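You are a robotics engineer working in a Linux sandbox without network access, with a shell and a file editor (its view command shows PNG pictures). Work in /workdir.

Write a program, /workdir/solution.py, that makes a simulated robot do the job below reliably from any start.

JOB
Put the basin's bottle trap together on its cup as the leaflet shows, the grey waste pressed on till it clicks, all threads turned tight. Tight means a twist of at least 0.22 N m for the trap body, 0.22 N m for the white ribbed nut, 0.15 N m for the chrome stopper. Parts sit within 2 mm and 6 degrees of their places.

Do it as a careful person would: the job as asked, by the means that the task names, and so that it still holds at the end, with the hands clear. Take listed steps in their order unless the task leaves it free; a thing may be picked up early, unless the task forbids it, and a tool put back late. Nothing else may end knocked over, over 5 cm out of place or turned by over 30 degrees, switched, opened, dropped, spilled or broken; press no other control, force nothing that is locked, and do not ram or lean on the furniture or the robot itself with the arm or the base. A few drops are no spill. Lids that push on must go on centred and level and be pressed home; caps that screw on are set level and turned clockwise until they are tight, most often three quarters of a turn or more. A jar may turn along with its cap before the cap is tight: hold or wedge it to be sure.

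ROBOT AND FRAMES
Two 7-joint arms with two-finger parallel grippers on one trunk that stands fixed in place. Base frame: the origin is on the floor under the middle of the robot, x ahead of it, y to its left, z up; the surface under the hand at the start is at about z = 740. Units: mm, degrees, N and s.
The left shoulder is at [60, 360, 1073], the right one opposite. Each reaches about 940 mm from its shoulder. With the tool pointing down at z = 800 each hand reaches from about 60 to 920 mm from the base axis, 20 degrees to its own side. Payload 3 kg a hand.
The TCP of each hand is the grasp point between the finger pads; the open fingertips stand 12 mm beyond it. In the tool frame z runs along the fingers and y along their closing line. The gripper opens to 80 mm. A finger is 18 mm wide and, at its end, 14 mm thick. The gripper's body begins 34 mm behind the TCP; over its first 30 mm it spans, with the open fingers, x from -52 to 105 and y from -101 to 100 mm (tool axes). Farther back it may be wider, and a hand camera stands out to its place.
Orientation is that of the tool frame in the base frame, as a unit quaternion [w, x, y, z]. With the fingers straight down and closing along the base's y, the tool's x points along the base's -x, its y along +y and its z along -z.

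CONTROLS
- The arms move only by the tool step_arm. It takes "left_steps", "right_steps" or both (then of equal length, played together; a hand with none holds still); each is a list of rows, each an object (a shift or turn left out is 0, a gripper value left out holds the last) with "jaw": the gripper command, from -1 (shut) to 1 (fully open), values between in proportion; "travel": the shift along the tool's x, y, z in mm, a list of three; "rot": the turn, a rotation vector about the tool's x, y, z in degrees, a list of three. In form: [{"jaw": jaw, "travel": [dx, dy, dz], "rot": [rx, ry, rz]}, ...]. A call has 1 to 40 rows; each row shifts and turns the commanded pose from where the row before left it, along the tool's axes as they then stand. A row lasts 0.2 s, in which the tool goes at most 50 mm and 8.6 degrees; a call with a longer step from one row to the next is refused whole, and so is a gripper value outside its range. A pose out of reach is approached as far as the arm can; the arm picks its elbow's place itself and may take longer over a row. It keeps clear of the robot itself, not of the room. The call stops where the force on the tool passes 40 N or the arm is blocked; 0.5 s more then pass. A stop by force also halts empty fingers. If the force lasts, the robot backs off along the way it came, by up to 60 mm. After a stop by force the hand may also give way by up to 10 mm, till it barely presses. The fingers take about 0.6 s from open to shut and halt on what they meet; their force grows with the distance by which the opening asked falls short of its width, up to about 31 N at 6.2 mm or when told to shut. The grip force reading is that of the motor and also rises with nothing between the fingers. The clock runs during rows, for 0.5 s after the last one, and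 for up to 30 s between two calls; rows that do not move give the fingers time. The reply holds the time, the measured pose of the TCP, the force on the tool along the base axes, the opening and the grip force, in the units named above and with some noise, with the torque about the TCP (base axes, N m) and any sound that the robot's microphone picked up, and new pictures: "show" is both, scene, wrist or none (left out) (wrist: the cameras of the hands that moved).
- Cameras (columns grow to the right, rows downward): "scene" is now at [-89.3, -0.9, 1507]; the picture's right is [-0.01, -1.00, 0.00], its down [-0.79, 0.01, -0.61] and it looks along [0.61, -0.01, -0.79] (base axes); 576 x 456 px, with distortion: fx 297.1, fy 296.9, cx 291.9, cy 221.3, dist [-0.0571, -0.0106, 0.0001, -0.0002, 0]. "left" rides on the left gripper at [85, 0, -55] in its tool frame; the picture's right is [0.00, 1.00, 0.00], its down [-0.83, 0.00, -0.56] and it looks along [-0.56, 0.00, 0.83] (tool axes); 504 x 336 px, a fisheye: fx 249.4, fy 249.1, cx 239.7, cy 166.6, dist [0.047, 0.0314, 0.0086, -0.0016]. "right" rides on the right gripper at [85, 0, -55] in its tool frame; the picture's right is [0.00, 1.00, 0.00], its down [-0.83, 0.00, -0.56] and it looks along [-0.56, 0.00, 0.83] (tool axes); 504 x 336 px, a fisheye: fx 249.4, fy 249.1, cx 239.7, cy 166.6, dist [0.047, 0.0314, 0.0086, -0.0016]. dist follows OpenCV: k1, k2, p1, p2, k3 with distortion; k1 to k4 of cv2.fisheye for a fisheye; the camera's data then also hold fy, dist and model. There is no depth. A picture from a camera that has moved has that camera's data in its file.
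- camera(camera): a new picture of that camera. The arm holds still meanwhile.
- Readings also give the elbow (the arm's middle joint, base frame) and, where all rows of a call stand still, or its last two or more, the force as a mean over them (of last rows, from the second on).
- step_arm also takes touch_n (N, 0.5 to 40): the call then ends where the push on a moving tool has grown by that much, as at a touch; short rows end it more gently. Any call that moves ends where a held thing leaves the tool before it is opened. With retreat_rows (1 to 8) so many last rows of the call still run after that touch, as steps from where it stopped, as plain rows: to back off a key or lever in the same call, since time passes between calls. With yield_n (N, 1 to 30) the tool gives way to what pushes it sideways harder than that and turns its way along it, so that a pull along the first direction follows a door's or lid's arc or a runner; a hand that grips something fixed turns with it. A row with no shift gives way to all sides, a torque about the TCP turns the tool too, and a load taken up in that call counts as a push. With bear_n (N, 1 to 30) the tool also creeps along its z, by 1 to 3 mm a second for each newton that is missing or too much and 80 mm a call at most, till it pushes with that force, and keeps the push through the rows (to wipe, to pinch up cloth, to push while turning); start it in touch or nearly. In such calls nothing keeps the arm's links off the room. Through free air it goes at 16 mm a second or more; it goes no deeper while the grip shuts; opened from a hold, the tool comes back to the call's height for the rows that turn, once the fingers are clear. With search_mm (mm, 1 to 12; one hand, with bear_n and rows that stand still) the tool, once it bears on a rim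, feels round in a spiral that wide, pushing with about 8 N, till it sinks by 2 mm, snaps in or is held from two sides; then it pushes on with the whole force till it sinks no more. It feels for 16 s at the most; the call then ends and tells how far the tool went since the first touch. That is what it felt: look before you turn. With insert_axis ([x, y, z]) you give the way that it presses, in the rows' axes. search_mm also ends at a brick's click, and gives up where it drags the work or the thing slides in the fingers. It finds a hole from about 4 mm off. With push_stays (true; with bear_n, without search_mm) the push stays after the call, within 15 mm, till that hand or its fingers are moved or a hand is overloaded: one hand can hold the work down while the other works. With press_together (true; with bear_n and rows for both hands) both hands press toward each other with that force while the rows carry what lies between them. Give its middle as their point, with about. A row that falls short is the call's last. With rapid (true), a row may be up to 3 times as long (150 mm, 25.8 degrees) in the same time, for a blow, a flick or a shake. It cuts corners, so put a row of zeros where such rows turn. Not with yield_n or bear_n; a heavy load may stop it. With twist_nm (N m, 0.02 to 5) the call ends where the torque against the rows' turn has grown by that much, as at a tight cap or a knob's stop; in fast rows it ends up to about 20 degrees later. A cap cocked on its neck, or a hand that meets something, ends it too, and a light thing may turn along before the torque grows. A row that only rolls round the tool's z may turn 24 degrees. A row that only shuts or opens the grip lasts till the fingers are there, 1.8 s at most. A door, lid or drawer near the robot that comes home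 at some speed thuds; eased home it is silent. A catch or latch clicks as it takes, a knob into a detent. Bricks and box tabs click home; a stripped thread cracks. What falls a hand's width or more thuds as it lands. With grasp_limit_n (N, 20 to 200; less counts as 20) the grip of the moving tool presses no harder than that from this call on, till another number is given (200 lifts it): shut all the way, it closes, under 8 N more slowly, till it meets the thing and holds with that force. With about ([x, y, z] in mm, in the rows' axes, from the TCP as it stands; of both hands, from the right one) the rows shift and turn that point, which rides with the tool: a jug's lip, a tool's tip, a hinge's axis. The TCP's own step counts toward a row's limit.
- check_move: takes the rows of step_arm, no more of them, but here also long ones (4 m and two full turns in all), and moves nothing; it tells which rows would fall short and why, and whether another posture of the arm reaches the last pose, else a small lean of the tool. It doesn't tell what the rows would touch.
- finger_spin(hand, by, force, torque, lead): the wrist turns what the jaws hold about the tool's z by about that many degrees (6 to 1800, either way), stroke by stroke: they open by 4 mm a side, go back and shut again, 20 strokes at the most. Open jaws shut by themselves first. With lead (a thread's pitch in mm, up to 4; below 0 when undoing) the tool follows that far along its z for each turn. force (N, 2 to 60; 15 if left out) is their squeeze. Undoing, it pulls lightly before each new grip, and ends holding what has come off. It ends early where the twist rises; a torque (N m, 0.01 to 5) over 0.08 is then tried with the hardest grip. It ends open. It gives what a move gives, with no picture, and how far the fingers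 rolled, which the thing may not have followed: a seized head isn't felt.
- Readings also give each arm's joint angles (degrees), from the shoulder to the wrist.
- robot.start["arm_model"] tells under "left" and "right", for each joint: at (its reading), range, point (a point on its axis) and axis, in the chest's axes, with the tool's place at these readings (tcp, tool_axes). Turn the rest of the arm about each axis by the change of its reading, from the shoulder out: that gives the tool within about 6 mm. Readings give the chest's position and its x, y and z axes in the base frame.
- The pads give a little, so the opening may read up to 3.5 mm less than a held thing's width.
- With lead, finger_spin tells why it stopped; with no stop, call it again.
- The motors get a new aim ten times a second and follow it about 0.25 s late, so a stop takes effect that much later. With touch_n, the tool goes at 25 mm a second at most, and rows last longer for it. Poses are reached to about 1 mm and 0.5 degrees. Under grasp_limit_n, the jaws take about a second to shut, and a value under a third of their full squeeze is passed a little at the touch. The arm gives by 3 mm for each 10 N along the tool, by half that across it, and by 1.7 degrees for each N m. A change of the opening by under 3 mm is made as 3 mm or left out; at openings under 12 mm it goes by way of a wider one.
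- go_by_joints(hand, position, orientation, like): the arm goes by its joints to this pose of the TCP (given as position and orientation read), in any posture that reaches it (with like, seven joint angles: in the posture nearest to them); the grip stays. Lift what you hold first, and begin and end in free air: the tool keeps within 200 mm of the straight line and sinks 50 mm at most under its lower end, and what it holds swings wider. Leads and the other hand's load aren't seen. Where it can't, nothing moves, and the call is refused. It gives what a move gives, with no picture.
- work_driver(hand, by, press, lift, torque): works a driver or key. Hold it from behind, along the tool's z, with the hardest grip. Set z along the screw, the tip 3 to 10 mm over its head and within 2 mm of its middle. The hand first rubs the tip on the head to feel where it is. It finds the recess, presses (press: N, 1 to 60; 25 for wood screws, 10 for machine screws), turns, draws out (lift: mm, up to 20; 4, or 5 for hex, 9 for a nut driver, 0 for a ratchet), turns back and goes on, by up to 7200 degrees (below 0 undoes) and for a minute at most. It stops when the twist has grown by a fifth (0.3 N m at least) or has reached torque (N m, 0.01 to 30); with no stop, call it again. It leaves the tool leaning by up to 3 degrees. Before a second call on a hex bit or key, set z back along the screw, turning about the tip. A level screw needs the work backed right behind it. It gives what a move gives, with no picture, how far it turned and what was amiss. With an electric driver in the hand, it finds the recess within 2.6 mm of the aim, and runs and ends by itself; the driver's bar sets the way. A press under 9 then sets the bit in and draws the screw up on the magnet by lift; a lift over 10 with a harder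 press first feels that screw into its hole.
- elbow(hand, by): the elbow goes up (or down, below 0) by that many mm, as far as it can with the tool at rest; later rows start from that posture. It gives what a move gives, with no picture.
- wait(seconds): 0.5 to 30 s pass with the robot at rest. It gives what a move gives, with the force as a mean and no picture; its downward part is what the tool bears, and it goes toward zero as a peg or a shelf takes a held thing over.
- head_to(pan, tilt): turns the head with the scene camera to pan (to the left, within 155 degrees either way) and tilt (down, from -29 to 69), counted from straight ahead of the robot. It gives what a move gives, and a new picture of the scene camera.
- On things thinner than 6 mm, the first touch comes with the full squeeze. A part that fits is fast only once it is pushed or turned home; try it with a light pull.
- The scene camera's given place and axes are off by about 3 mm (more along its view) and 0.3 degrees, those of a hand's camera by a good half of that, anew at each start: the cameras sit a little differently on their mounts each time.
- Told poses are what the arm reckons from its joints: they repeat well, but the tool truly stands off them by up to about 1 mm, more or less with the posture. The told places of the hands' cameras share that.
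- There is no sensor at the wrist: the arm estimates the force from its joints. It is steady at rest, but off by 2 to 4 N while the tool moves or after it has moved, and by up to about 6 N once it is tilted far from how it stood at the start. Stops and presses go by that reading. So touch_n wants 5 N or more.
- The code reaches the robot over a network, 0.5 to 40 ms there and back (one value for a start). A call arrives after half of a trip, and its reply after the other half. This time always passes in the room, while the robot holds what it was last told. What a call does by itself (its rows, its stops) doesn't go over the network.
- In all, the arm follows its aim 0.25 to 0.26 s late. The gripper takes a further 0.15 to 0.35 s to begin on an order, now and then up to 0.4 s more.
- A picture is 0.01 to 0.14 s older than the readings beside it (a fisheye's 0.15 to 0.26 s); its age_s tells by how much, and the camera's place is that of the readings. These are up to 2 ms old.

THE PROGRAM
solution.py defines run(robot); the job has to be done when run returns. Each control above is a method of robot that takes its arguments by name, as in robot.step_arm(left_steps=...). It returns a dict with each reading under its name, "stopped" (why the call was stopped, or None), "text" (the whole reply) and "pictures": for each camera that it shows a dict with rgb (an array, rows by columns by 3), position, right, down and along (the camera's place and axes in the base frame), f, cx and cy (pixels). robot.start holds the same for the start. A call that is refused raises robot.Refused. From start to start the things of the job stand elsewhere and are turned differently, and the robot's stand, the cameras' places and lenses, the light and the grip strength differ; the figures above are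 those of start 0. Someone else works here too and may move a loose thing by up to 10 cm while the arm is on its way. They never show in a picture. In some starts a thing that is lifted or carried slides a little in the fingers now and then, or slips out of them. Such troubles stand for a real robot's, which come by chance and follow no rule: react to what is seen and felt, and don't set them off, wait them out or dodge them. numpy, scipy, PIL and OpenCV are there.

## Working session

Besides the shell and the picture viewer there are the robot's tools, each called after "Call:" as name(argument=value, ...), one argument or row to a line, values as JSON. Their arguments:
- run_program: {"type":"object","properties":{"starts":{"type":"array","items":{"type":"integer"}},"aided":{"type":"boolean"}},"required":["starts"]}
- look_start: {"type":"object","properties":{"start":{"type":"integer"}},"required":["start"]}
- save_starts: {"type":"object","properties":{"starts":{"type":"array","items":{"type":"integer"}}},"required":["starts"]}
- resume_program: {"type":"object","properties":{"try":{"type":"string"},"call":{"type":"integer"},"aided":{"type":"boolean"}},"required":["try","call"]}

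Start 0 reads:
time: 0.0
left_position: [595.5, 344.3, 1066.0]
left_orientation: [0.0, 0.001, 1.0, 0.0]
left_ft_force: [0.0, 0.0, 0.0]
left_ft_torque: [0.0, 0.0, 0.0]
left_finger_gap: 80.1
left_grip_force: 0.0
left_joint angles: [1.8, -1.7, -0.2, 121.4, 0.0, 60.3, 1.6]
left_elbow: [132.9, 358.1, 1391.1]
right_position: [642.0, -232.3, 1025.5]
right_orientation: [0.0, 0.001, 1.0, 0.0]
right_ft_force: [0.0, 0.0, 0.0]
right_ft_torque: [0.0, 0.0, 0.0]
right_finger_gap: 80.1
right_grip_force: 0.1
right_joint angles: [7.9, 10.7, 4.8, 111.7, -1.1, 57.6, 13.2]
right_elbow: [197.1, -334.0, 1368.0]
chest position: [-0.2, 0.1, 1072.9]
chest axes: [[1.0, -0.0003, 0.0], [0.0003, 1.0, 0.0], [0.0, 0.0, 1.0]]
head pan, tilt: [-0.7, 52.4]
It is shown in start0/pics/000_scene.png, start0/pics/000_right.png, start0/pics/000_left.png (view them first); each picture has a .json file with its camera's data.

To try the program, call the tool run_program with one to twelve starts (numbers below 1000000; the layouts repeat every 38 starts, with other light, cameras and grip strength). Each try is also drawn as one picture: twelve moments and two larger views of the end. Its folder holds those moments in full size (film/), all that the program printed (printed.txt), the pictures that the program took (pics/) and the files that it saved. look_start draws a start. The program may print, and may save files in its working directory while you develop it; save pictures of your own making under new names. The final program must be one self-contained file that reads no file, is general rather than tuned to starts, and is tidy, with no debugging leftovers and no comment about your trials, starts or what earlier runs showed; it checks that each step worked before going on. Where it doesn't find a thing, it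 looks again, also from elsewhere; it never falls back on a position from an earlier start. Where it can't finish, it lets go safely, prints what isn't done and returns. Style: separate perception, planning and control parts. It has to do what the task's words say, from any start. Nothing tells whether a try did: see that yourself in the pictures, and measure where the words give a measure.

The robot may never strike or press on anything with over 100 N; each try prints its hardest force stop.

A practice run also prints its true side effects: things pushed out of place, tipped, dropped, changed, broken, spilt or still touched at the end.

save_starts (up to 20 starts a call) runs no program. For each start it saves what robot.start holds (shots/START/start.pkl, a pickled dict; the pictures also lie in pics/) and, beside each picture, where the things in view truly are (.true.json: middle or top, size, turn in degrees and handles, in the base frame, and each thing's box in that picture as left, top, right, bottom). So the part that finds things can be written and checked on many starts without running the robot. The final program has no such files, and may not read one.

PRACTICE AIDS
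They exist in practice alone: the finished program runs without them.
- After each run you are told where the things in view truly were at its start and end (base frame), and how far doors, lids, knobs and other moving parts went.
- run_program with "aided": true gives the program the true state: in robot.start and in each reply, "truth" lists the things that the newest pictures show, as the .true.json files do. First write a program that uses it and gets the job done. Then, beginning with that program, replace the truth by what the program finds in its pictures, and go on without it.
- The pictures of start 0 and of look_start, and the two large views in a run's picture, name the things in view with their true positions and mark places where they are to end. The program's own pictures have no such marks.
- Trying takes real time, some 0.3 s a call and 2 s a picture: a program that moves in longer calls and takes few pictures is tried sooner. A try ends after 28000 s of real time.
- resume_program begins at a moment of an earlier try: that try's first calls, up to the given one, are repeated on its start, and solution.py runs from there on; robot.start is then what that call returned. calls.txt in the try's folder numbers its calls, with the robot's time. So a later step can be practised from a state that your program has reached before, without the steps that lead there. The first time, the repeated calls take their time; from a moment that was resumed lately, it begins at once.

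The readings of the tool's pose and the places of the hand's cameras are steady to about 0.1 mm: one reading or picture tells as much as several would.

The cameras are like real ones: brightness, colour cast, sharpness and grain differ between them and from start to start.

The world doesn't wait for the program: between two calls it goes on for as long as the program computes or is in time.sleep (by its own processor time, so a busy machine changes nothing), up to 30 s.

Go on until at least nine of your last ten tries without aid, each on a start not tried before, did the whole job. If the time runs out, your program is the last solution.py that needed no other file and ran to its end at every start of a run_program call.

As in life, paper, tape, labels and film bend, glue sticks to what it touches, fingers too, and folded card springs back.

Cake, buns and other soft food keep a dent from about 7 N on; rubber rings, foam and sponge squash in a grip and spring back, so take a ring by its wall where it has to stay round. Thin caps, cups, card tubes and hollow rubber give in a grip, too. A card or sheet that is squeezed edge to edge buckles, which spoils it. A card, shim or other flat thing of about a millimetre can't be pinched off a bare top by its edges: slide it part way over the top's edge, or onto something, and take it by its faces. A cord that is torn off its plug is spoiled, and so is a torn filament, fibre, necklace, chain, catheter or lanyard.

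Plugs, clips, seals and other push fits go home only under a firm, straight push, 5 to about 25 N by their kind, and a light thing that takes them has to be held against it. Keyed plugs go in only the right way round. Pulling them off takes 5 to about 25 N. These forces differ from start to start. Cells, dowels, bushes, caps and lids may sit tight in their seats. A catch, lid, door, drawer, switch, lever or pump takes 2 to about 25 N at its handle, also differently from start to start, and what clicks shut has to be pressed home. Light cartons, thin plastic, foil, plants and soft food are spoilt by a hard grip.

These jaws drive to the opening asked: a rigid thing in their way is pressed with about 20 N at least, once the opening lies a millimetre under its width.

```bash
cd /workdir; ls -laR . | head -50; for f in start0/pics/*.json; do echo $f; cat $f; echo; done; nproc; free -g; python3 -c "import cv2, scipy, numpy; print(cv2.__version__, scipy.__version__, numpy.__version__)"; pip list 2>/dev/null
```

```text
.:
total 16
drwxr-xr-x  4 agent agent 4096 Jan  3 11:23 .
drwxr-xr-x 22 root  root  4096 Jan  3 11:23 ..
drwxr-xr-x  2 agent agent 4096 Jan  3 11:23 pics
drwxr-xr-x  3 agent agent 4096 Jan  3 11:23 start0

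./pics:
total 8
drwxr-xr-x 2 agent agent 4096 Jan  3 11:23 .
drwxr-xr-x 4 agent agent 4096 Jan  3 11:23 ..

./start0:
total 12
drwxr-xr-x 3 agent agent 4096 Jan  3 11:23 .
drwxr-xr-x 4 agent agent 4096 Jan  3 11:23 ..
drwxr-xr-x 2 agent agent 4096 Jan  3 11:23 pics

./start0/pics:
total 888
drwxr-xr-x 2 agent agent   4096 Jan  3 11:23 .
drwxr-xr-x 3 agent agent   4096 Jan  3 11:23 ..
-rw-r--r-- 1 agent agent    269 Jan  1  1970 000_left.json
-rw-r--r-- 1 agent agent 259882 Jan  1  1970 000_left.png
-rw-r--r-- 1 agent agent    270 Jan  1  1970 000_right.json
-rw-r--r-- 1 agent agent 261319 Jan  1  1970 000_right.png
-rw-r--r-- 1 agent agent    273 Jan  1  1970 000_scene.json
-rw-r--r-- 1 agent agent 362604 Jan  1  1970 000_scene.png
start0/pics/000_left.json
{"position": [510.5, 342.9, 1120.6], "right": [0.0019, 1.0, -0.0017], "down": [0.826, -0.0006, 0.5635], "along": [0.5635, -0.0025, -0.8261], "f": 249.4, "cx": 239.7, "cy": 166.6, "fy": 249.1, "dist": [0.047, 0.0314, 0.0086, -0.0016], "model": "fisheye", "age_s": 0.245}
start0/pics/000_right.json
{"position": [557.4, -231.6, 1080.2], "right": [0.0022, 1.0, -0.0015], "down": [0.8259, -0.0009, 0.5638], "along": [0.5638, -0.0025, -0.8259], "f": 249.4, "cx": 239.7, "cy": 166.6, "fy": 249.1, "dist": [0.047, 0.0314, 0.0086, -0.0016], "model": "fisheye", "age_s": 0.24}
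start0/pics/000_scene.json
{"position": [-89.3, -0.9, 1507.0], "right": [-0.0128, -0.9999, 0.0], "down": [-0.792, 0.0101, -0.6105], "along": [0.6104, -0.0078, -0.792], "f": 297.1, "cx": 291.9, "cy": 221.3, "fy": 296.9, "dist": [-0.0571, -0.0106, 0.0001, -0.0002, 0], "model": "radial", "age_s": 0.04}
2
               total        used        free      shared  buff/cache   available
Mem:               3           0           3           0           0           3
Swap:              0           0           0
4.12.0 1.16.1 2.3.5
```

View /workdir/start0/pics/000_scene.png

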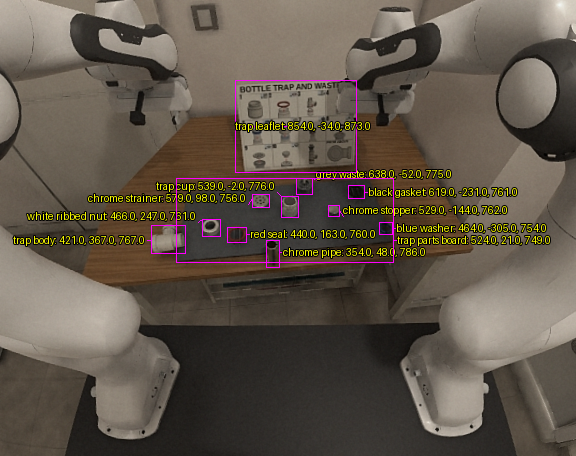

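View /workdir/start0/pics/000_right.png

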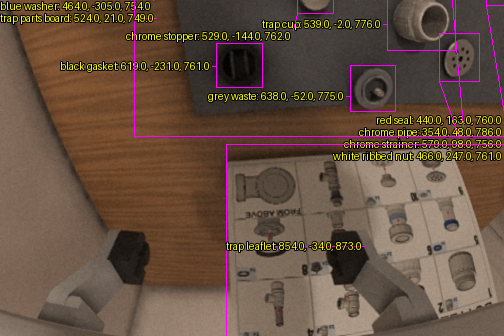

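View /workdir/start0/pics/000_left.png

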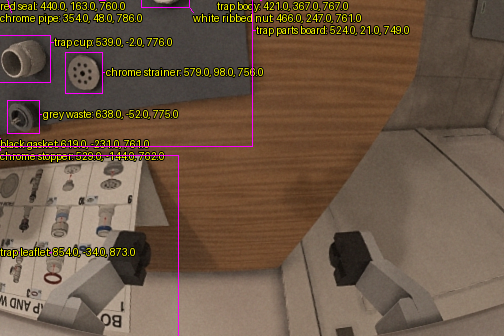

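Call:
save_starts(
  starts=[0,1,2,3,4,5,6,7,8,9,10,11,12,13,14,15,16,17,18,19],
)

```text
shots/0: start.pkl, pics/000_scene.true.json, pics/000_right.true.json, pics/000_left.true.json
shots/1: start.pkl, pics/000_scene.true.json, pics/000_right.true.json, pics/000_left.true.json
shots/2: start.pkl, pics/000_scene.true.json, pics/000_right.true.json, pics/000_left.true.json
shots/3: start.pkl, pics/000_scene.true.json, pics/000_right.true.json, pics/000_left.true.json
shots/4: start.pkl, pics/000_scene.true.json, pics/000_right.true.json, pics/000_left.true.json
shots/5: start.pkl, pics/000_scene.true.json, pics/000_right.true.json, pics/000_left.true.json
shots/6: start.pkl, pics/000_scene.true.json, pics/000_right.true.json, pics/000_left.true.json
shots/7: start.pkl, pics/000_scene.true.json, pics/000_right.true.json, pics/000_left.true.json
shots/8: start.pkl, pics/000_scene.true.json, pics/000_right.true.json, pics/000_left.true.json
shots/9: start.pkl, pics/000_scene.true.json, pics/000_right.true.json, pics/000_left.true.json
shots/10: start.pkl, pics/000_scene.true.json, pics/000_right.true.json, pics/000_left.true.json
shots/11: start.pkl, pics/000_scene.true.json, pics/000_right.true.json, pics/000_left.true.json
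shots/12: start.pkl, pics/000_scene.true.json, pics/000_right.true.json, pics/000_left.true.json
shots/13: start.pkl, pics/000_scene.true.json, pics/000_right.true.json, pics/000_left.true.json
shots/14: start.pkl, pics/000_scene.true.json, pics/000_right.true.json, pics/000_left.true.json
shots/15: start.pkl, pics/000_scene.true.json, pics/000_right.true.json, pics/000_left.true.json
shots/16: start.pkl, pics/000_scene.true.json, pics/000_right.true.json, pics/000_left.true.json
shots/17: start.pkl, pics/000_scene.true.json, pics/000_right.true.json, pics/000_left.true.json
shots/18: start.pkl, pics/000_scene.true.json, pics/000_right.true.json, pics/000_left.true.json
shots/19: start.pkl, pics/000_scene.true.json, pics/000_right.true.json, pics/000_left.true.json
```

Call:
look_start(
  start=1,
)

```text
time: 0.0
left_position: [617.5, 295.1, 1102.5]
left_orientation: [0.0, 0.0, 1.0, 0.0]
left_ft_force: [0.0, 0.0, 0.0]
left_ft_torque: [0.0, 0.0, 0.0]
left_finger_gap: 80.0
left_grip_force: 0.0
left_joint angles: [2.5, 1.1, 4.2, 112.5, -0.1, 66.4, 6.6]
left_elbow: [147.9, 350.1, 1386.9]
right_position: [593.0, -117.7, 1035.9]
right_orientation: [0.0, 0.0, 1.0, 0.0]
right_ft_force: [0.0, 0.0, 0.0]
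right_ft_torque: [0.0, 0.0, 0.0]
right_finger_gap: 80.0
right_grip_force: 0.0
right_joint angles: [19.6, 8.3, 5.1, 113.3, -0.9, 58.4, 25.1]
right_elbow: [177.1, -310.9, 1374.2]
chest position: [0.0, 0.1, 1073.1]
chest axes: [[1.0, -0.0003, 0.0], [0.0003, 1.0, 0.0], [0.0, 0.0, 1.0]]
head pan, tilt: [9.0, 43.7]
pictures: runs/002_start1/pics/000_scene.png, runs/002_start1/pics/000_right.png, runs/002_start1/pics/000_left.png
```

```bash
cd /workdir; cat shots/0/pics/000_scene.true.json; echo; ls shots/0/pics; python3 -c "
import pickle
d=pickle.load(open('shots/0/start.pkl','rb'))
for k,v in d.items():
    if k=='pictures':
        for c,p in v.items(): print(c,{a:(b if a!='rgb' else b.shape) for a,b in p.items()})
    else: print(k,repr(v))
"
```

```text
{"time_s": 0.0, "things": [{"name": "trap cup", "centre": [539.0, -2.0, 776.0], "size": [54.0, 54.0, 52.0], "yaw": -110.0, "tilt": 0, "foot_top_z": [750.0, 802.0], "box": [281, 196, 298, 217]}, {"name": "red seal", "centre": [440.0, 163.0, 760.0], "size": [54.0, 54.0, 5.0], "yaw": -84.0, "tilt": 0, "foot_top_z": [758.0, 763.0], "box": [227, 227, 246, 242]}, {"name": "chrome pipe", "centre": [354.0, 48.0, 786.0], "size": [31.0, 31.0, 92.0], "yaw": 3.0, "tilt": 0, "foot_top_z": [740.0, 832.0], "box": [266, 240, 279, 267]}, {"name": "blue washer", "centre": [464.0, -305.0, 754.0], "size": [40.0, 40.0, 9.0], "yaw": 38.0, "tilt": 0, "foot_top_z": [750.0, 759.0], "box": [379, 222, 392, 234]}, {"name": "black gasket", "centre": [619.0, -231.0, 761.0], "size": [55.0, 55.0, 6.0], "yaw": -84.0, "tilt": 0, "foot_top_z": [758.0, 764.0], "box": [348, 185, 364, 198]}, {"name": "chrome strainer", "centre": [579.0, 98.0, 756.0], "size": [54.0, 54.0, 12.0], "yaw": 99.0, "tilt": 0, "foot_top_z": [750.0, 762.0], "box": [252, 194, 269, 207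]}, {"name": "trap body", "centre": [421.0, 367.0, 767.0], "size": [85.0, 55.0, 84.0], "yaw": 9.0, "tilt": 88, "foot_top_z": [732.0, 803.0], "box": [151, 225, 185, 253]}, {"name": "white ribbed nut", "centre": [466.0, 247.0, 761.0], "size": [50.0, 50.0, 22.0], "yaw": -176.0, "tilt": 0, "foot_top_z": [750.0, 772.0], "box": [202, 219, 220, 236]}, {"name": "grey waste", "centre": [638.0, -52.0, 775.0], "size": [55.0, 55.0, 50.0], "yaw": -110.0, "tilt": 0, "foot_top_z": [750.0, 800.0], "box": [296, 178, 312, 194]}, {"name": "chrome stopper", "centre": [529.0, -144.0, 762.0], "size": [37.0, 37.0, 24.0], "yaw": 76.0, "tilt": 0, "foot_top_z": [750.0, 774.0], "box": [328, 205, 339, 216]}, {"name": "trap leaflet", "centre": [854.0, -34.0, 873.0], "size": [420.0, 193.0, 265.0], "yaw": -85.0, "tilt": 0, "foot_top_z": [740.0, 1005.0], "box": [235, 80, 356, 172]}, {"name": "trap parts board", "centre": [524.0, 21.0, 749.0], "size": [660.0, 280.0, 18.0], "yaw": -84.0, "tilt": 0, "foot_top_z": [740.0, 758.0], "box": [176, 178, 393, 262]}]}
000_left.json
000_left.png
000_left.true.json
000_right.json
000_right.png
000_right.true.json
000_scene.json
000_scene.png
000_scene.true.json
stopped None
text 'time: 0.0\nleft_position: [595.5, 344.3, 1066.0]\nleft_orientation: [0.0, 0.001, 1.0, 0.0]\nleft_ft_force: [0.0, 0.0, 0.0]\nleft_ft_torque: [0.0, 0.0, 0.0]\nleft_finger_gap: 80.1\nleft_grip_force: 0.0\nleft_joint angles: [1.8, -1.7, -0.2, 121.4, 0.0, 60.3, 1.6]\nleft_elbow: [132.9, 358.1, 1391.1]\nright_position: [642.0, -232.3, 1025.5]\nright_orientation: [0.0, 0.001, 1.0, 0.0]\nright_ft_force: [0.0, 0.0, 0.0]\nright_ft_torque: [0.0, 0.0, 0.0]\nright_finger_gap: 80.1\nright_grip_force: 0.1\nright_joint angles: [7.9, 10.7, 4.8, 111.7, -1.1, 57.6, 13.2]\nright_elbow: [197.1, -334.0, 1368.0]\nchest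 position: [-0.2, 0.1, 1072.9]\nchest axes: [[1.0, -0.0003, 0.0], [0.0003, 1.0, 0.0], [0.0, 0.0, 1.0]]\nhead pan, tilt: [-0.7, 52.4]'
time 0.0
left_position [595.5, 344.3, 1066.0]
left_orientation [0.0, 0.001, 1.0, 0.0]
left_ft_force [0.0, 0.0, 0.0]
left_ft_torque [0.0, 0.0, 0.0]
left_finger_gap 80.1
left_grip_force 0.0
left_joint angles [1.8, -1.7, -0.2, 121.4, 0.0, 60.3, 1.6]
left_elbow [132.9, 358.1, 1391.1]
right_position [642.0, -232.3, 1025.5]
right_orientation [0.0, 0.001, 1.0, 0.0]
right_ft_force [0.0, 0.0, 0.0]
right_ft_torque [0.0, 0.0, 0.0]
right_finger_gap 80.1
right_grip_force 0.1
right_joint angles [7.9, 10.7, 4.8, 111.7, -1.1, 57.6, 13.2]
right_elbow [197.1, -334.0, 1368.0]
chest position [-0.2, 0.1, 1072.9]
chest axes [[1.0, -0.0003, 0.0], [0.0003, 1.0, 0.0], [0.0, 0.0, 1.0]]
head pan, tilt [-0.7, 52.4]
scene {'position': array([-8.930e+01, -9.000e-01,  1.507e+03]), 'right': array([-0.0128, -0.9999,  0.    ]), 'down': array([-0.792 ,  0.0101, -0.6105]), 'along': array([ 0.6104, -0.0078, -0.792 ]), 'f': 297.1, 'cx': 291.9, 'cy': 221.3, 'fy': 296.9, 'dist': array([-0.0571, -0.0106,  0.0001, -0.0002,  0.    ]), 'model': 'radial', 'age_s': 0.04, 'rgb': (456, 576, 3)}
right {'position': array([ 557.4, -231.6, 1080.2]), 'right': array([ 0.0022,  1.    , -0.0015]), 'down': array([ 0.8259, -0.0009,  0.5638]), 'along': array([ 0.5638, -0.0025, -0.8259]), 'f': 249.4, 'cx': 239.7, 'cy': 166.6, 'fy': 249.1, 'dist': array([ 0.047 ,  0.0314,  0.0086, -0.0016]), 'model': 'fisheye', 'age_s': 0.24, 'rgb': (336, 504, 3)}
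left {'position': array([ 510.5,  342.9, 1120.6]), 'right': array([ 0.0019,  1.    , -0.0017]), 'down': array([ 8.260e-01, -6.000e-04,  5.635e-01]), 'along': array([ 0.5635, -0.0025, -0.8261]), 'f': 249.4, 'cx': 239.7, 'cy': 166.6, 'fy': 249.1, 'dist': array([ 0.047 ,  0.0314,  0.0086, -0.0016]), 'model': 'fisheye', 'age_s': 0.245, 'rgb': (336, 504, 3)}
arm_model {'left': {'at': [1.84, -1.72, -0.19, 121.38, 0.0, 60.33, 1.63], 'range': [[-164.0, 164.0], [-99.0, 99.0], [-164.0, 164.0], [6.0, 174.0], [-164.0, 164.0], [-33.0, 179.0], [-209.0, 119.0]], 'point': [[60.0, 360.0, 0.0], [60.0, 360.0, 0.0], [50.5, 360.3, 315.9], [133.0, 357.9, 318.3], [507.3, 347.1, 200.0], [507.3, 347.1, 200.0], [595.3, 344.5, 93.0]], 'axis': [[0.0, 0.0, -1.0], [0.0322, 0.9995, 0.0], [0.03, -0.001, -0.9996], [0.0289, 0.9996, -0.0001], [-0.8686, 0.0252, 0.4949], [0.029, 0.9996, 0.0], [-0.0001, 0.0, 1.0]], 'slides': [False, False, False, False, False, False, False], 'tcp': [595.3, 344.5, -7.0], 'tool_axes': [[-1.0, 0.0006, -0.0001], [0.0006, 1.0, 0.0], [0.0001, 0.0, -1.0]]}, 'right': {'at': [7.89, 10.66, 4.75, 111.75, -1.06, 57.6, 13.18], 'range': [[-164.0, 164.0], [-99.0, 99.0], [-164.0, 164.0], [6.0, 174.0], [-164.0, 164.0], [-33.0, 179.0], [-209.0, 119.0]], 'point': [[60.0, -360.0, 0.0], [60.0, -360.0, 0.0], [117.9, -352.0, 310.5], [197.0, -334.1, 295.3], [556.2, -252.0, 159.4], [556.2, -252.0, 159.4], [642.0, -232.0, 52.5]], 'axis': [[0.0, 0.0, 1.0], [-0.1373, 0.9905, 0.0], [0.1832, 0.0254, 0.9827], [-0.2174, 0.976, 0.0153], [0.8226, 0.1917, -0.5354], [-0.2271, 0.9739, -0.0004], [0.0006, -0.0002, -1.0]], 'slides': [False, False, False, False, False, False, False], 'tcp': [642.0, -232.0, -47.5], 'tool_axes': [[-1.0, 0.0008, -0.0006], [0.0008, 1.0, -0.0002], [0.0006, -0.0002, -1.0]]}}
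```

View /workdir/runs/002_start1/pics/000_scene.png

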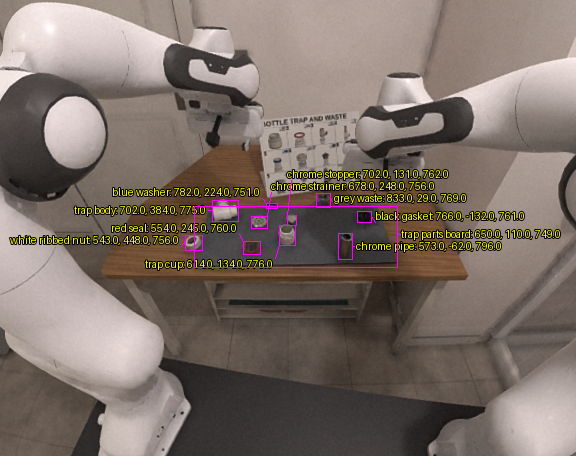

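Call:
save_starts(
  starts=[20,21,22,23,24,25,26,27,28,29,30,31,32,33,34,35,36,37],
)

```text
shots/20: start.pkl, pics/000_scene.true.json, pics/000_right.true.json, pics/000_left.true.json
shots/21: start.pkl, pics/000_scene.true.json, pics/000_right.true.json, pics/000_left.true.json
shots/22: start.pkl, pics/000_scene.true.json, pics/000_right.true.json, pics/000_left.true.json
shots/23: start.pkl, pics/000_scene.true.json, pics/000_right.true.json, pics/000_left.true.json
shots/24: start.pkl, pics/000_scene.true.json, pics/000_right.true.json, pics/000_left.true.json
shots/25: start.pkl, pics/000_scene.true.json, pics/000_right.true.json, pics/000_left.true.json
shots/26: start.pkl, pics/000_scene.true.json, pics/000_right.true.json, pics/000_left.true.json
shots/27: start.pkl, pics/000_scene.true.json, pics/000_right.true.json, pics/000_left.true.json
shots/28: start.pkl, pics/000_scene.true.json, pics/000_right.true.json, pics/000_left.true.json
shots/29: start.pkl, pics/000_scene.true.json, pics/000_right.true.json, pics/000_left.true.json
shots/30: start.pkl, pics/000_scene.true.json, pics/000_right.true.json, pics/000_left.true.json
shots/31: start.pkl, pics/000_scene.true.json, pics/000_right.true.json, pics/000_left.true.json
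shots/32: start.pkl, pics/000_scene.true.json, pics/000_right.true.json, pics/000_left.true.json
shots/33: start.pkl, pics/000_scene.true.json, pics/000_right.true.json, pics/000_left.true.json
shots/34: start.pkl, pics/000_scene.true.json, pics/000_right.true.json, pics/000_left.true.json
shots/35: start.pkl, pics/000_scene.true.json, pics/000_right.true.json, pics/000_left.true.json
shots/36: start.pkl, pics/000_scene.true.json, pics/000_right.true.json, pics/000_left.true.json
shots/37: start.pkl, pics/000_scene.true.json, pics/000_right.true.json, pics/000_left.true.json
```

```bash
cd /workdir; cat > tab.py <<'E'
import json,pickle,sys,os
import numpy as np
for s in range(38):
    if not os.path.exists(f'shots/{s}'): continue
    d=pickle.load(open(f'shots/{s}/start.pkl','rb'))
    T={}
    for c in ['scene','left','right']:
        for t in json.load(open(f'shots/{s}/pics/000_{c}.true.json'))['things']:
            T.setdefault(t['name'],t)
    print('== start',s,'L',d['left_position'],'R',d['right_position'],d['head pan, tilt'], d['chest position'])
    for n,t in sorted(T.items()):
        print('   %-18s'%n,t['centre'],t['size'],t['yaw'],t['tilt'],t['foot_top_z'])
E
python3 tab.py | head -110
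```

```text
== start 0 L [595.5, 344.3, 1066.0] R [642.0, -232.3, 1025.5] [-0.7, 52.4] [-0.2, 0.1, 1072.9]
   black gasket       [619.0, -231.0, 761.0] [55.0, 55.0, 6.0] -84.0 0 [758.0, 764.0]
   blue washer        [464.0, -305.0, 754.0] [40.0, 40.0, 9.0] 38.0 0 [750.0, 759.0]
   chrome pipe        [354.0, 48.0, 786.0] [31.0, 31.0, 92.0] 3.0 0 [740.0, 832.0]
   chrome stopper     [529.0, -144.0, 762.0] [37.0, 37.0, 24.0] 76.0 0 [750.0, 774.0]
   chrome strainer    [579.0, 98.0, 756.0] [54.0, 54.0, 12.0] 99.0 0 [750.0, 762.0]
   grey waste         [638.0, -52.0, 775.0] [55.0, 55.0, 50.0] -110.0 0 [750.0, 800.0]
   red seal           [440.0, 163.0, 760.0] [54.0, 54.0, 5.0] -84.0 0 [758.0, 763.0]
   trap body          [421.0, 367.0, 767.0] [85.0, 55.0, 84.0] 9.0 88 [732.0, 803.0]
   trap cup           [539.0, -2.0, 776.0] [54.0, 54.0, 52.0] -110.0 0 [750.0, 802.0]
   trap leaflet       [854.0, -34.0, 873.0] [420.0, 193.0, 265.0] -85.0 0 [740.0, 1005.0]
   trap parts board   [524.0, 21.0, 749.0] [660.0, 280.0, 18.0] -84.0 0 [740.0, 758.0]
   white ribbed nut   [466.0, 247.0, 761.0] [50.0, 50.0, 22.0] -176.0 0 [750.0, 772.0]
== start 1 L [617.5, 295.1, 1102.5] R [593.0, -117.7, 1035.9] [9.0, 43.7] [0.0, 0.1, 1073.1]
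   black gasket       [766.0, -132.0, 761.0] [55.0, 55.0, 6.0] -79.0 0 [758.0, 764.0]
   blue washer        [782.0, 224.0, 751.0] [40.0, 40.0, 9.0] 52.0 20 [737.0, 765.0]
   chrome pipe        [573.0, -62.0, 796.0] [31.0, 31.0, 92.0] 2.0 0 [750.0, 842.0]
   chrome stopper     [702.0, 131.0, 762.0] [37.0, 37.0, 24.0] 26.0 0 [750.0, 774.0]
   chrome strainer    [678.0, 248.0, 756.0] [54.0, 54.0, 12.0] -45.0 0 [750.0, 762.0]
   grey waste         [833.0, 29.0, 769.0] [55.0, 55.0, 50.0] 101.0 15 [738.0, 801.0]
   red seal           [554.0, 245.0, 760.0] [54.0, 54.0, 5.0] -79.0 0 [758.0, 763.0]
   trap body          [702.0, 384.0, 775.0] [85.0, 55.0, 84.0] 25.0 93 [741.0, 809.0]
   trap cup           [614.0, 134.0, 776.0] [54.0, 54.0, 52.0] -133.0 0 [750.0, 802.0]
   trap parts board   [650.0, 110.0, 749.0] [660.0, 280.0, 18.0] -79.0 0 [740.0, 758.0]
   white ribbed nut   [543.0, 448.0, 756.0] [50.0, 50.0, 22.0] -41.0 13 [738.0, 775.0]
== start 2 L [609.1, 324.7, 1106.0] R [578.7, -135.4, 1001.8] [12.2, 45.7] [-0.1, 0.0, 1072.8]
   black gasket       [768.0, -150.0, 761.0] [55.0, 55.0, 6.0] -82.0 0 [758.0, 764.0]
   blue washer        [578.0, -99.0, 754.0] [40.0, 40.0, 9.0] -128.0 0 [750.0, 759.0]
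   chrome pipe        [537.0, 17.0, 796.0] [31.0, 31.0, 92.0] 50.0 0 [750.0, 842.0]
   chrome stopper     [499.0, 137.0, 752.0] [37.0, 37.0, 24.0] 3.0 0 [740.0, 764.0]
   chrome strainer    [766.0, 195.0, 756.0] [54.0, 54.0, 12.0] -151.0 0 [750.0, 762.0]
   grey waste         [792.0, -62.0, 775.0] [55.0, 55.0, 50.0] -78.0 0 [750.0, 800.0]
   red seal           [575.0, 238.0, 760.0] [54.0, 54.0, 5.0] -82.0 0 [758.0, 763.0]
   trap body          [794.0, 311.0, 771.0] [85.0, 55.0, 84.0] 41.0 100 [725.0, 816.0]
   trap cup           [675.0, 121.0, 776.0] [54.0, 54.0, 52.0] 145.0 0 [750.0, 802.0]
   trap parts board   [664.0, 99.0, 749.0] [660.0, 280.0, 18.0] -82.0 0 [740.0, 758.0]
   white ribbed nut   [526.0, 392.0, 761.0] [50.0, 50.0, 22.0] -169.0 0 [750.0, 772.0]
== start 3 L [456.1, 293.1, 1089.5] R [627.1, -179.8, 1078.5] [5.3, 48.4] [-0.3, 0.1, 1073.0]
   black gasket       [646.0, -131.0, 761.0] [55.0, 55.0, 6.0] -87.0 0 [758.0, 764.0]
   blue washer        [650.0, -215.0, 750.0] [40.0, 40.0, 9.0] -25.0 17 [738.0, 763.0]
   chrome pipe        [590.0, 284.0, 796.0] [31.0, 31.0, 92.0] -17.0 0 [750.0, 842.0]
   chrome stopper     [472.0, 402.0, 762.0] [37.0, 37.0, 24.0] -126.0 0 [750.0, 774.0]
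   chrome strainer    [672.0, 207.0, 756.0] [54.0, 54.0, 12.0] -124.0 0 [750.0, 762.0]
   grey waste         [679.0, 92.0, 775.0] [55.0, 55.0, 50.0] -130.0 0 [750.0, 800.0]
   red seal           [483.0, 271.0, 760.0] [54.0, 54.0, 5.0] -87.0 0 [758.0, 763.0]
   trap body          [672.0, 373.0, 775.0] [85.0, 55.0, 84.0] 105.0 93 [741.0, 809.0]
   trap cup           [477.0, 63.0, 776.0] [54.0, 54.0, 52.0] 126.0 0 [750.0, 802.0]
   trap leaflet       [858.0, 91.0, 873.0] [420.0, 193.0, 265.0] -85.0 0 [740.0, 1005.0]
   trap parts board   [562.0, 125.0, 749.0] [660.0, 280.0, 18.0] -87.0 0 [740.0, 758.0]
   white ribbed nut   [450.0, 153.0, 761.0] [50.0, 50.0, 22.0] -61.0 0 [750.0, 772.0]
== start 4 L [510.7, 289.7, 1059.6] R [524.1, -159.5, 1063.1] [9.9, 47.5] [0.1, -0.1, 1072.8]
   black gasket       [708.0, -170.0, 761.0] [55.0, 55.0, 6.0] -83.0 0 [758.0, 764.0]
   blue washer        [743.0, 82.0, 754.0] [40.0, 40.0, 9.0] -72.0 0 [750.0, 759.0]
   chrome pipe        [778.0, -32.0, 786.0] [31.0, 31.0, 92.0] 78.0 0 [740.0, 832.0]
   chrome stopper     [666.0, -11.0, 762.0] [37.0, 37.0, 24.0] -123.0 0 [750.0, 774.0]
   chrome strainer    [464.0, 30.0, 753.0] [54.0, 54.0, 12.0] -9.0 31 [731.0, 775.0]
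   grey waste         [550.0, -187.0, 775.0] [55.0, 55.0, 50.0] 150.0 0 [750.0, 800.0]
   red seal           [517.0, 219.0, 760.0] [54.0, 54.0, 5.0] -83.0 0 [758.0, 763.0]
   trap body          [581.0, 321.0, 775.0] [85.0, 55.0, 84.0] 101.0 93 [741.0, 809.0]
   trap cup           [612.0, 92.0, 776.0] [54.0, 54.0, 52.0] -123.0 0 [750.0, 802.0]
   trap parts board   [606.0, 79.0, 749.0] [660.0, 280.0, 18.0] -83.0 0 [740.0, 758.0]
   white ribbed nut   [437.0, 396.0, 757.0] [50.0, 50.0, 22.0] 26.0 16 [740.0, 775.0]
== start 5 L [581.0, 25.2, 1045.5] R [401.5, -419.9, 1006.7] [-11.6, 46.8] [0.1, 0.1, 1072.9]
   black gasket       [666.0, -448.0, 761.0] [55.0, 55.0, 6.0] -98.0 0 [758.0, 764.0]
   blue washer        [451.0, -387.0, 751.0] [40.0, 40.0, 9.0] -168.0 20 [738.0, 764.0]
   chrome pipe        [766.0, -129.0, 796.0] [31.0, 31.0, 92.0] 153.0 0 [750.0, 842.0]
   chrome stopper     [743.0, -342.0, 762.0] [37.0, 37.0, 24.0] 158.0 0 [750.0, 774.0]
   chrome strainer    [809.0, 42.0, 752.0] [54.0, 54.0, 12.0] 28.0 29 [729.0, 775.0]
   grey waste         [615.0, -353.0, 775.0] [55.0, 55.0, 50.0] -131.0 0 [750.0, 800.0]
   red seal           [580.0, -23.0, 760.0] [54.0, 54.0, 5.0] -98.0 0 [758.0, 763.0]
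   trap body          [486.0, -123.0, 768.0] [85.0, 55.0, 84.0] -4.0 93 [734.0, 801.0]
   trap cup           [642.0, -154.0, 776.0] [54.0, 54.0, 52.0] 148.0 0 [750.0, 802.0]
   trap parts board   [630.0, -181.0, 749.0] [660.0, 280.0, 18.0] -98.0 0 [740.0, 758.0]
   white ribbed nut   [705.0, 93.0, 761.0] [50.0, 50.0, 22.0] 74.0 0 [750.0, 772.0]
== start 6 L [635.9, 179.4, 1006.1] R [524.4, -209.5, 1009.5] [2.0, 44.0] [-0.0, 0.1, 1072.9]
   black gasket       [790.0, -234.0, 761.0] [55.0, 55.0, 6.0] -89.0 0 [758.0, 764.0]
   blue washer        [875.0, -272.0, 750.0] [40.0, 40.0, 9.0] -170.0 17 [739.0, 761.0]
   chrome pipe        [819.0, 146.0, 796.0] [31.0, 31.0, 92.0] 53.0 0 [750.0, 842.0]
   chrome stopper     [668.0, -183.0, 762.0] [37.0, 37.0, 24.0] 48.0 0 [750.0, 774.0]
   chrome strainer    [785.0, 328.0, 756.0] [54.0, 54.0, 12.0] -97.0 0 [750.0, 762.0]
   grey waste         [587.0, -200.0, 775.0] [55.0, 55.0, 50.0] -28.0 0 [750.0, 800.0]
   red seal           [640.0, 172.0, 760.0] [54.0, 54.0, 5.0] -89.0 0 [758.0, 763.0]
   trap body          [866.0, 58.0, 768.0] [85.0, 55.0, 84.0] -160.0 93 [734.0, 801.0]
   trap cup           [641.0, 31.0, 776.0] [54.0, 54.0, 52.0] 13.0 0 [750.0, 802.0]
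   trap leaflet       [1035.0, 184.0, 873.0] [420.0, 193.0, 265.0] -88.0 0 [740.0, 1005.0]
   trap parts board   [713.0, 24.0, 749.0] [660.0, 280.0, 18.0] -89.0 0 [740.0, 758.0]
   white ribbed nut   [640.0, 337.0, 761.0] [50.0, 50.0, 22.0] 68.0 0 [750.0, 772.0]
== start 7 L [406.7, 57.1, 1103.7] R [469.4, -316.8, 1078.9] [-6.0, 47.4] [0.0, -0.1, 1073.1]
   black gasket       [736.0, -347.0, 761.0] [55.0, 55.0, 6.0] -91.0 0 [758.0, 764.0]
   blue washer        [730.0, -45.0, 754.0] [40.0, 40.0, 9.0] 66.0 0 [750.0, 759.0]
   chrome pipe        [632.0, -239.0, 796.0] [31.0, 31.0, 92.0] -38.0 0 [750.0, 842.0]
   chrome stopper     [570.0, -200.0, 762.0] [37.0, 37.0, 24.0] 30.0 0 [750.0, 774.0]
   chrome strainer    [827.0, -280.0, 747.0] [54.0, 54.0, 12.0] 143.0 3 [739.0, 755.0]
   grey waste         [558.0, -378.0, 775.0] [55.0, 55.0, 50.0] -87.0 0 [750.0, 800.0]
   red seal           [604.0, 65.0, 760.0] [54.0, 54.0, 5.0] -91.0 0 [758.0, 763.0]
   trap body          [641.0, 236.0, 774.0] [85.0, 55.0, 84.0] -29.0 90 [743.0, 805.0]
   trap cup           [659.0, -43.0, 776.0] [54.0, 54.0, 52.0] 99.0 0 [750.0, 802.0]
   white ribbed nut   [526.0, 75.0, 759.0] [50.0, 50.0, 22.0] -91.0 20 [740.0, 778.0]
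== start 8 L [496.4, 402.4, 1100.5] R [534.2, -28.0, 1095.0] [20.2, 50.2] [0.0, -0.1, 1073.0]
   black gasket       [682.0, -47.0, 761.0] [55.0, 55.0, 6.0] -74.0 0 [758.0, 764.0]
   blue washer        [464.0, 14.0, 754.0] [40.0, 40.0, 9.0] 34.0 0 [750.0, 759.0]
   chrome pipe        [604.0, 83.0, 796.0] [31.0, 31.0, 92.0] -84.0 0 [750.0, 842.0]
   chrome stopper     [382.0, 413.0, 762.0] [37.0, 37.0, 24.0] -45.0 0 [750.0, 774.0]
   chrome strainer    [541.0, 337.0, 756.0] [54.0, 54.0, 12.0] -100.0 0 [750.0, 762.0]
   grey waste         [555.0, -111.0, 775.0] [55.0, 55.0, 50.0] -142.0 0 [750.0, 800.0]
   red seal           [432.0, 307.0, 760.0] [54.0, 54.0, 5.0] -74.0 0 [758.0, 763.0]
   trap body          [439.0, 489.0, 772.0] [85.0, 55.0, 84.0] 132.0 93 [731.0, 813.0]
   trap cup           [456.0, 202.0, 776.0] [54.0, 54.0, 52.0] -11.0 0 [750.0, 802.0]
   trap parts board   [542.0, 183.0, 749.0] [660.0, 280.0, 18.0] -74.0 0 [740.0, 758.0]
   white ribbed nut   [354.0, 290.0, 758.0] [50.0, 50.0, 22.0] 142.0 18 [737.0, 780.0]Traceback (most recent call last):
  File "/workdir/tab.py", line 12, in <module>
    print('   %-18s'%n,t['centre'],t['size'],t['yaw'],t['tilt'],t['foot_top_z'])
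    ~~~~~^^^^^^^^^^^^^^^^^^^^^^^^^^^^^^^^^^^^^^^^^^^^^^^^^^^^^^^^^^^^^^^^^^^^^^^
BrokenPipeError: [Errno 32] Broken pipe
```

```bash
cd /workdir; cat > tab2.py <<'E'
import json,pickle,sys,os
import numpy as np
names=['trap cup','red seal','black gasket','trap body','chrome pipe','blue washer','white ribbed nut','grey waste','chrome strainer','chrome stopper']
print(names)
for s in range(38):
    T={}
    for c in ['scene','left','right']:
        for t in json.load(open(f'shots/{s}/pics/000_{c}.true.json'))['things']:
            T.setdefault(t['name'],t)
    out='%2d '%s
    for n in names:
        t=T.get(n)
        if t is None: out+=' |      --      '; continue
        out+=' |%3d,%4d,%3d,%2d'%(*t['centre'],t['tilt'])
    print(out)
E
python3 tab2.py
```

```text
['trap cup', 'red seal', 'black gasket', 'trap body', 'chrome pipe', 'blue washer', 'white ribbed nut', 'grey waste', 'chrome strainer', 'chrome stopper']
 0  |539,  -2,776, 0 |440, 163,760, 0 |619,-231,761, 0 |421, 367,767,88 |354,  48,786, 0 |464,-305,754, 0 |466, 247,761, 0 |638, -52,775, 0 |579,  98,756, 0 |529,-144,762, 0
 1  |614, 134,776, 0 |554, 245,760, 0 |766,-132,761, 0 |702, 384,775,93 |573, -62,796, 0 |782, 224,751,20 |543, 448,756,13 |833,  29,769,15 |678, 248,756, 0 |702, 131,762, 0
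 2  |675, 121,776, 0 |575, 238,760, 0 |768,-150,761, 0 |794, 311,771,100 |537,  17,796, 0 |578, -99,754, 0 |526, 392,761, 0 |792, -62,775, 0 |766, 195,756, 0 |499, 137,752, 0
 3  |477,  63,776, 0 |483, 271,760, 0 |646,-131,761, 0 |672, 373,775,93 |590, 284,796, 0 |650,-215,750,17 |450, 153,761, 0 |679,  92,775, 0 |672, 207,756, 0 |472, 402,762, 0
 4  |612,  92,776, 0 |517, 219,760, 0 |708,-170,761, 0 |581, 321,775,93 |778, -32,786, 0 |743,  82,754, 0 |437, 396,757,16 |550,-187,775, 0 |464,  30,753,31 |666, -11,762, 0
 5  |642,-154,776, 0 |580, -23,760, 0 |666,-448,761, 0 |486,-123,768,93 |766,-129,796, 0 |451,-387,751,20 |705,  93,761, 0 |615,-353,775, 0 |809,  42,752,29 |743,-342,762, 0
 6  |641,  31,776, 0 |640, 172,760, 0 |790,-234,761, 0 |866,  58,768,93 |819, 146,796, 0 |875,-272,750,17 |640, 337,761, 0 |587,-200,775, 0 |785, 328,756, 0 |668,-183,762, 0
 7  |659, -43,776, 0 |604,  65,760, 0 |736,-347,761, 0 |641, 236,774,90 |632,-239,796, 0 |730, -45,754, 0 |526,  75,759,20 |558,-378,775, 0 |827,-280,747, 3 |570,-200,762, 0
 8  |456, 202,776, 0 |432, 307,760, 0 |682, -47,761, 0 |439, 489,772,93 |604,  83,796, 0 |464,  14,754, 0 |354, 290,758,18 |555,-111,775, 0 |541, 337,756, 0 |382, 413,762, 0
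 9  |571,  76,776, 0 |466, 178,760, 0 |663,-208,761, 0 |609, 337,775,93 |726, -23,786, 0 |732,-131,751,21 |429,  31,761, 0 |513,-258,775, 0 |401, 363,751,23 |524, 259,762, 0
10  |531,  26,776, 0 |498, 194,760, 0 |705,-187,761, 0 |408, 378,767,104 |762,-155,796, 0 |454,-113,744, 0 |654, 173,761, 0 |678, -53,775, 0 |411, 236,752,28 |431,  94,752, 0
11  |500,  81,776, 0 |455, 236,760, 0 |641,-155,761, 0 |533, 382,775,93 |539, -16,796, 0 |629, -76,754, 0 |386,  86,757,15 |724,-103,770,19 |644, 345,756, 0 |622,  57,762, 0
12  |550, 117,776, 0 |456, 295,760, 0 |663, -86,761, 0 |561, 499,771,90 |551,-168,796, 0 |436,  55,754, 0 |597, 270,761, 0 |470, -92,775, 0 |650,  21,756, 0 |424, 172,762, 0
13  |702,   7,776, 0 |619,  95,760, 0 |741,-321,761, 0 |803, 155,775,93 |816,  26,796, 0 |844,-163,744, 0 |692, 239,761, 0 |537,-309,775, 0 |555, -95,756, 0 |532,  46,752, 0
14  |508,-118,776, 0 |531,  80,760, 0 |652,-336,761, 0 |465, 216,772,93 |641, -72,796, 0 |473,-352,754, 0 |471, -27,761, 0 |601,-192,775, 0 |691,-230,756, 0 |736, 156,762, 0
15  |473,-108,776, 0 |482, 114,760, 0 |582,-307,761, 0 |716, 122,770,82 |410, -20,796, 0 |398,-181,754, 0 |400, 158,757,15 |402,-356,775, 0 |690, -85,747, 4 |542,  89,762, 0
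16  |667,   2,776, 0 |593, 211,760, 0 |802,-168,761, 0 |830, 163,772,93 |872,   9,786, 0 |573,  80,754, 0 |698, 305,761, 0 |550, -46,770,20 |616, 435,746, 0 |856,-250,752, 0
17  |534,-106,776, 0 |534,  40,760, 0 |693,-363,761, 0 |642, 131,775,93 |609,-247,796, 0 |764,-172,751,20 |592, 228,760,23 |681,-288,775, 0 |617,  21,756, 0 |457,-238,752, 0
18  |630, 103,776, 0 |537, 177,760, 0 |677,-233,761, 0 |527, 348,774,93 |731,-165,796, 0 |686, -68,754, 0 |487,  49,761, 0 |524,-203,775, 0 |627, 191,756, 0 |729, 274,762, 0
19  |507,-123,776, 0 |500,   5,760, 0 |560,-424,761, 0 |678,-208,771,90 |428,-410,796, 0 |389,-465,754,30 |418,  48,757,14 |501,-294,775, 0 |618,  51,756, 0 |421,-169,762, 0
20  |533, 176,776, 0 |512, 268,760, 0 |752, -92,761, 0 |659, 369,775,93 |633,  35,796, 0 |722, -36,754, 0 |411, 342,759,20 |610,-173,775, 0 |662, 244,756, 0 |760, 194,755,59
21  |528,-206,776, 0 |567, -15,760, 0 |613,-445,761, 0 |771, 100,774,93 |759,-197,786, 0 |455, -62,744, 0 |581, 178,758,17 |707,-466,765, 0 |686,-112,756, 0 |595,-344,762, 0
22  |478,  25,776, 0 |486, 130,760, 0 |661,-267,761, 0 |692, 207,770,104 |406, -29,786, 0 |737,-215,751,20 |586, 177,761, 0 |786,-106,761,139 |444, 326,747, 3 |633,-169,762, 0
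23  |545,-149,776, 0 |533,  41,760, 0 |581,-390,761, 0 |458, -88,775,93 |693, -63,796, 0 |393,-256,754,30 |501, 141,761, 0 |753,-278,761,140 |623,  -2,756, 0 |445,-175,762, 0
24  |610,-205,776, 0 |632, -46,760, 0 |690,-475,761, 0 |783, 114,771,86 |513,-189,786, 0 |828,-187,751,20 |568,  33,759,20 |805,-362,765, 0 |550,-109,756, 0 |732,-147,762, 0
25  |526, -16,776, 0 |461, 151,760, 0 |565,-269,761, 0 |580, 289,775,93 |559,-108,796, 0 |370, -36,753,26 |415, 329,758,18 |629,-118,775, 0 |570, 135,756, 0 |672, -19,752, 0
26  |460,   0,776, 0 |484, 212,760, 0 |645,-190,761, 0 |728, 180,767,104 |590, 222,796, 0 |712, -42,753,25 |412, 383,758,17 |486,-339,761,139 |410, 293,756, 0 |701, 303,752, 0
27  |677, 186,776, 0 |595, 231,760, 0 |818,-140,761, 0 |754, 392,774,90 |736, 209,796, 0 |726, -66,754, 0 |816, 249,758,18 |558, -42,769,15 |563, 119,756, 0 |618,-174,762, 0
28  |691, 126,776, 0 |605, 204,760, 0 |802,-182,761, 0 |824, 298,767,88 |535,  37,786, 0 |604,-174,754, 0 |556, 340,761, 0 |701, -48,775, 0 |640, 397,753,32 |847, 138,752, 0
29  |554, -83,776, 0 |505, 129,760, 0 |664,-274,761, 0 |656, 260,775,93 |621, -79,796, 0 |428,  -2,750,18 |439, 263,761, 0 |528,-247,775, 0 |637,  53,756, 0 |712, 184,762, 0
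30  |600, -63,776, 0 |570, 160,760, 0 |754,-232,761, 0 |684, 255,775,93 |790,-166,796, 0 |566,-167,754, 0 |516, 300,761, 0 |618,-285,775, 0 |702, 111,756, 0 |531,  73,762, 0
31  |618,  28,776, 0 |553, 143,760, 0 |715,-259,761, 0 |647, 325,774,80 |771,-111,796, 0 |474,  15,750,17 |752,  97,761, 0 |584,-305,775, 0 |622,-153,756, 0 |638, 124,762, 0
32  |495, -69,776, 0 |473, 142,760, 0 |649,-254,761, 0 |566, 212,775,93 |510,-407,755,90 |722,-248,754,29 |422, 334,757,15 |416,-248,770,17 |654,  40,756, 0 |493,-186,762, 0
33  |572, -36,776, 0 |505,  57,760, 0 |662,-347,761, 0 |655, 169,775,93 |671,-252,796, 0 |541,-199,754, 0 |516, 200,761, 0 |530,-304,775, 0 |710,  67,756, 0 |425,-222,755,56
34  |435,  70,776, 0 |473, 160,760, 0 |614,-249,761, 0 |473, 371,768,93 |596,-153,796, 0 |698,-282,750,17 |705, 134,756,13 |419,  -1,775, 0 |597, 216,756, 0 |570, -98,762, 0
35  |604, -28,776, 0 |613,  44,760, 0 |673,-385,761, 0 |738,-174,775,93 |814,-333,756,90 |775,-274,751,21 |629, 243,757,14 |481,-317,775, 0 |594, 163,756, 0 |552,-255,762, 0
36  |562, 155,776, 0 |557, 312,760, 0 |782, -58,761, 0 |637, 494,775,93 |718, 159,796, 0 |701, -12,754, 0 |719, 420,761, 0 |531,  16,770,18 |732, 257,756, 0 |836,  -9,762, 0
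37  |544,-227,776, 0 |571, -62,760, 0 |672,-483,761, 0 |673,  37,775,93 |608,-443,796, 0 |692,-126,754, 0 |481, -64,756,14 |445,-456,770,19 |795, -12,753,30 |633,-339,762, 0
```

```bash
cd /workdir; mkdir -p dev; cat > dev/lib0.py <<'E'
import numpy as np, cv2, pickle, json
from scipy.spatial.transform import Rotation as Rot
def q2R(q): return Rot.from_quat([q[1],q[2],q[3],q[0]]).as_matrix()
def R2q(R):
    x,y,z,w=Rot.from_matrix(R).as_quat(); return [float(w),float(x),float(y),float(z)]
DOWN=np.diag([-1.,1.,-1.])
def Rz(a): return Rot.from_euler('z',a,degrees=True).as_matrix()
def Ry(a): return Rot.from_euler('y',a,degrees=True).as_matrix()
def Rx(a): return Rot.from_euler('x',a,degrees=True).as_matrix()
class Bot:
    def __init__(s,robot):
        s.r=robot; s.last=robot.start; s.n=0; s.truth={}; s.up(robot.start)
    def up(s,rep):
        s.last=rep
        tr=rep.get('truth')
        if tr:
            if isinstance(tr,dict): tr=tr.get('things',tr)
            for t in tr: s.truth[t['name']]=t
        return rep
    def pose(s,h): return np.array(s.last[h+'_position'],float),q2R(s.last[h+'_orientation'])
    def rows(s,h,p,R,step=45,astep=8,jaw=None):
        p0,R0=s.pose(h)
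        if R is None: R=R0
        p=np.array(p,float)
        rv=Rot.from_matrix(R0.T@R).as_rotvec(degrees=True)
        n=int(max(1,np.ceil(np.linalg.norm(p-p0)/step),np.ceil(np.linalg.norm(rv)/astep)))
        rows=[];Rc=R0
        for i in range(n):
            row={'travel':[float(v) for v in Rc.T@(p-p0)/n],'rot':[float(v) for v in rv/n]}
            if jaw is not None: row['jaw']=jaw
            rows.append(row); Rc=Rc@Rot.from_rotvec(rv/n,degrees=True).as_matrix()
        return rows
    def move(s,h,p,R=None,step=45,astep=8,jaw=None,**kw):
        rows=s.rows(h,p,R,step,astep,jaw)
        for i in range(0,len(rows),40):
            rep=s.up(s.r.step_arm(**{h+'_steps':rows[i:i+40]},**kw))
            if rep['stopped']: print('STOPPED',rep['stopped']); break
        return rep
    def jaw(s,h,gap,n=1,**kw):
        return s.up(s.r.step_arm(**{h+'_steps':[{'jaw':float(np.clip(gap/40-1,-1,1))}]*n},**kw))
    def snap(s,cam,tag=''):
        rep=s.up(s.r.camera(camera=cam)); pic=rep['pictures'][cam]
        s.n+=1
        name=f'my_{s.n:02d}_{cam}_{tag}'
        cv2.imwrite(name+'.png',pic['rgb'][:,:,::-1])
        pickle.dump({'pic':pic,'truth':rep.get('truth'),'rep':{k:v for k,v in rep.items() if k not in('pictures','truth')}},open(name+'.pkl','wb'))
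        return pic
    def look(s,h,target,dist,yaw=0,pitch=90,tag=''):
        # camera axis pitched `pitch` below the horizon, heading yaw
        R=Rz(yaw)@Ry(pitch-55.7)@DOWN
        along=R@np.array([-0.5635,0,0.8261])
        p=np.array(target,float)-along*dist-R@np.array([85,0,-55.])
        s.move(h,p,R); s.up(s.r.wait(seconds=0.5))
        return s.snap(h,tag)
    def st(s,h):
        l=s.last
        print(' ',h,'t',l['time'],l[h+'_position'],l[h+'_orientation'],'F',l[h+'_ft_force'],'T',l[h+'_ft_torque'],'gap',l[h+'_finger_gap'],l[h+'_grip_force'],'stop',l['stopped'])
E
cat > dev/e1.py <<'E'
def run(robot):
    b=Bot(robot)
    print(type(robot.start.get('truth')), robot.start.get('truth'))
    L=b.truth['trap leaflet']; c=np.array(L['centre'])
    print(L)
    b.move('left',[450,450,1100])
    b.move('right',[500,-232,1025])
    b.look('right',c,330,yaw=5,pitch=30,tag='leaf'); b.st('right')
    print(b.last['text'])
    for dy in (-130,0,130):
      for dz in (60,-50):
        b.look('right',c+Rz(5)@np.array([dz*0.3,dy,dz]),165,yaw=5,pitch=25,tag='leaf'); b.st('right')
E
cat dev/lib0.py dev/e1.py > solution.py
```

```text
(no output)
```

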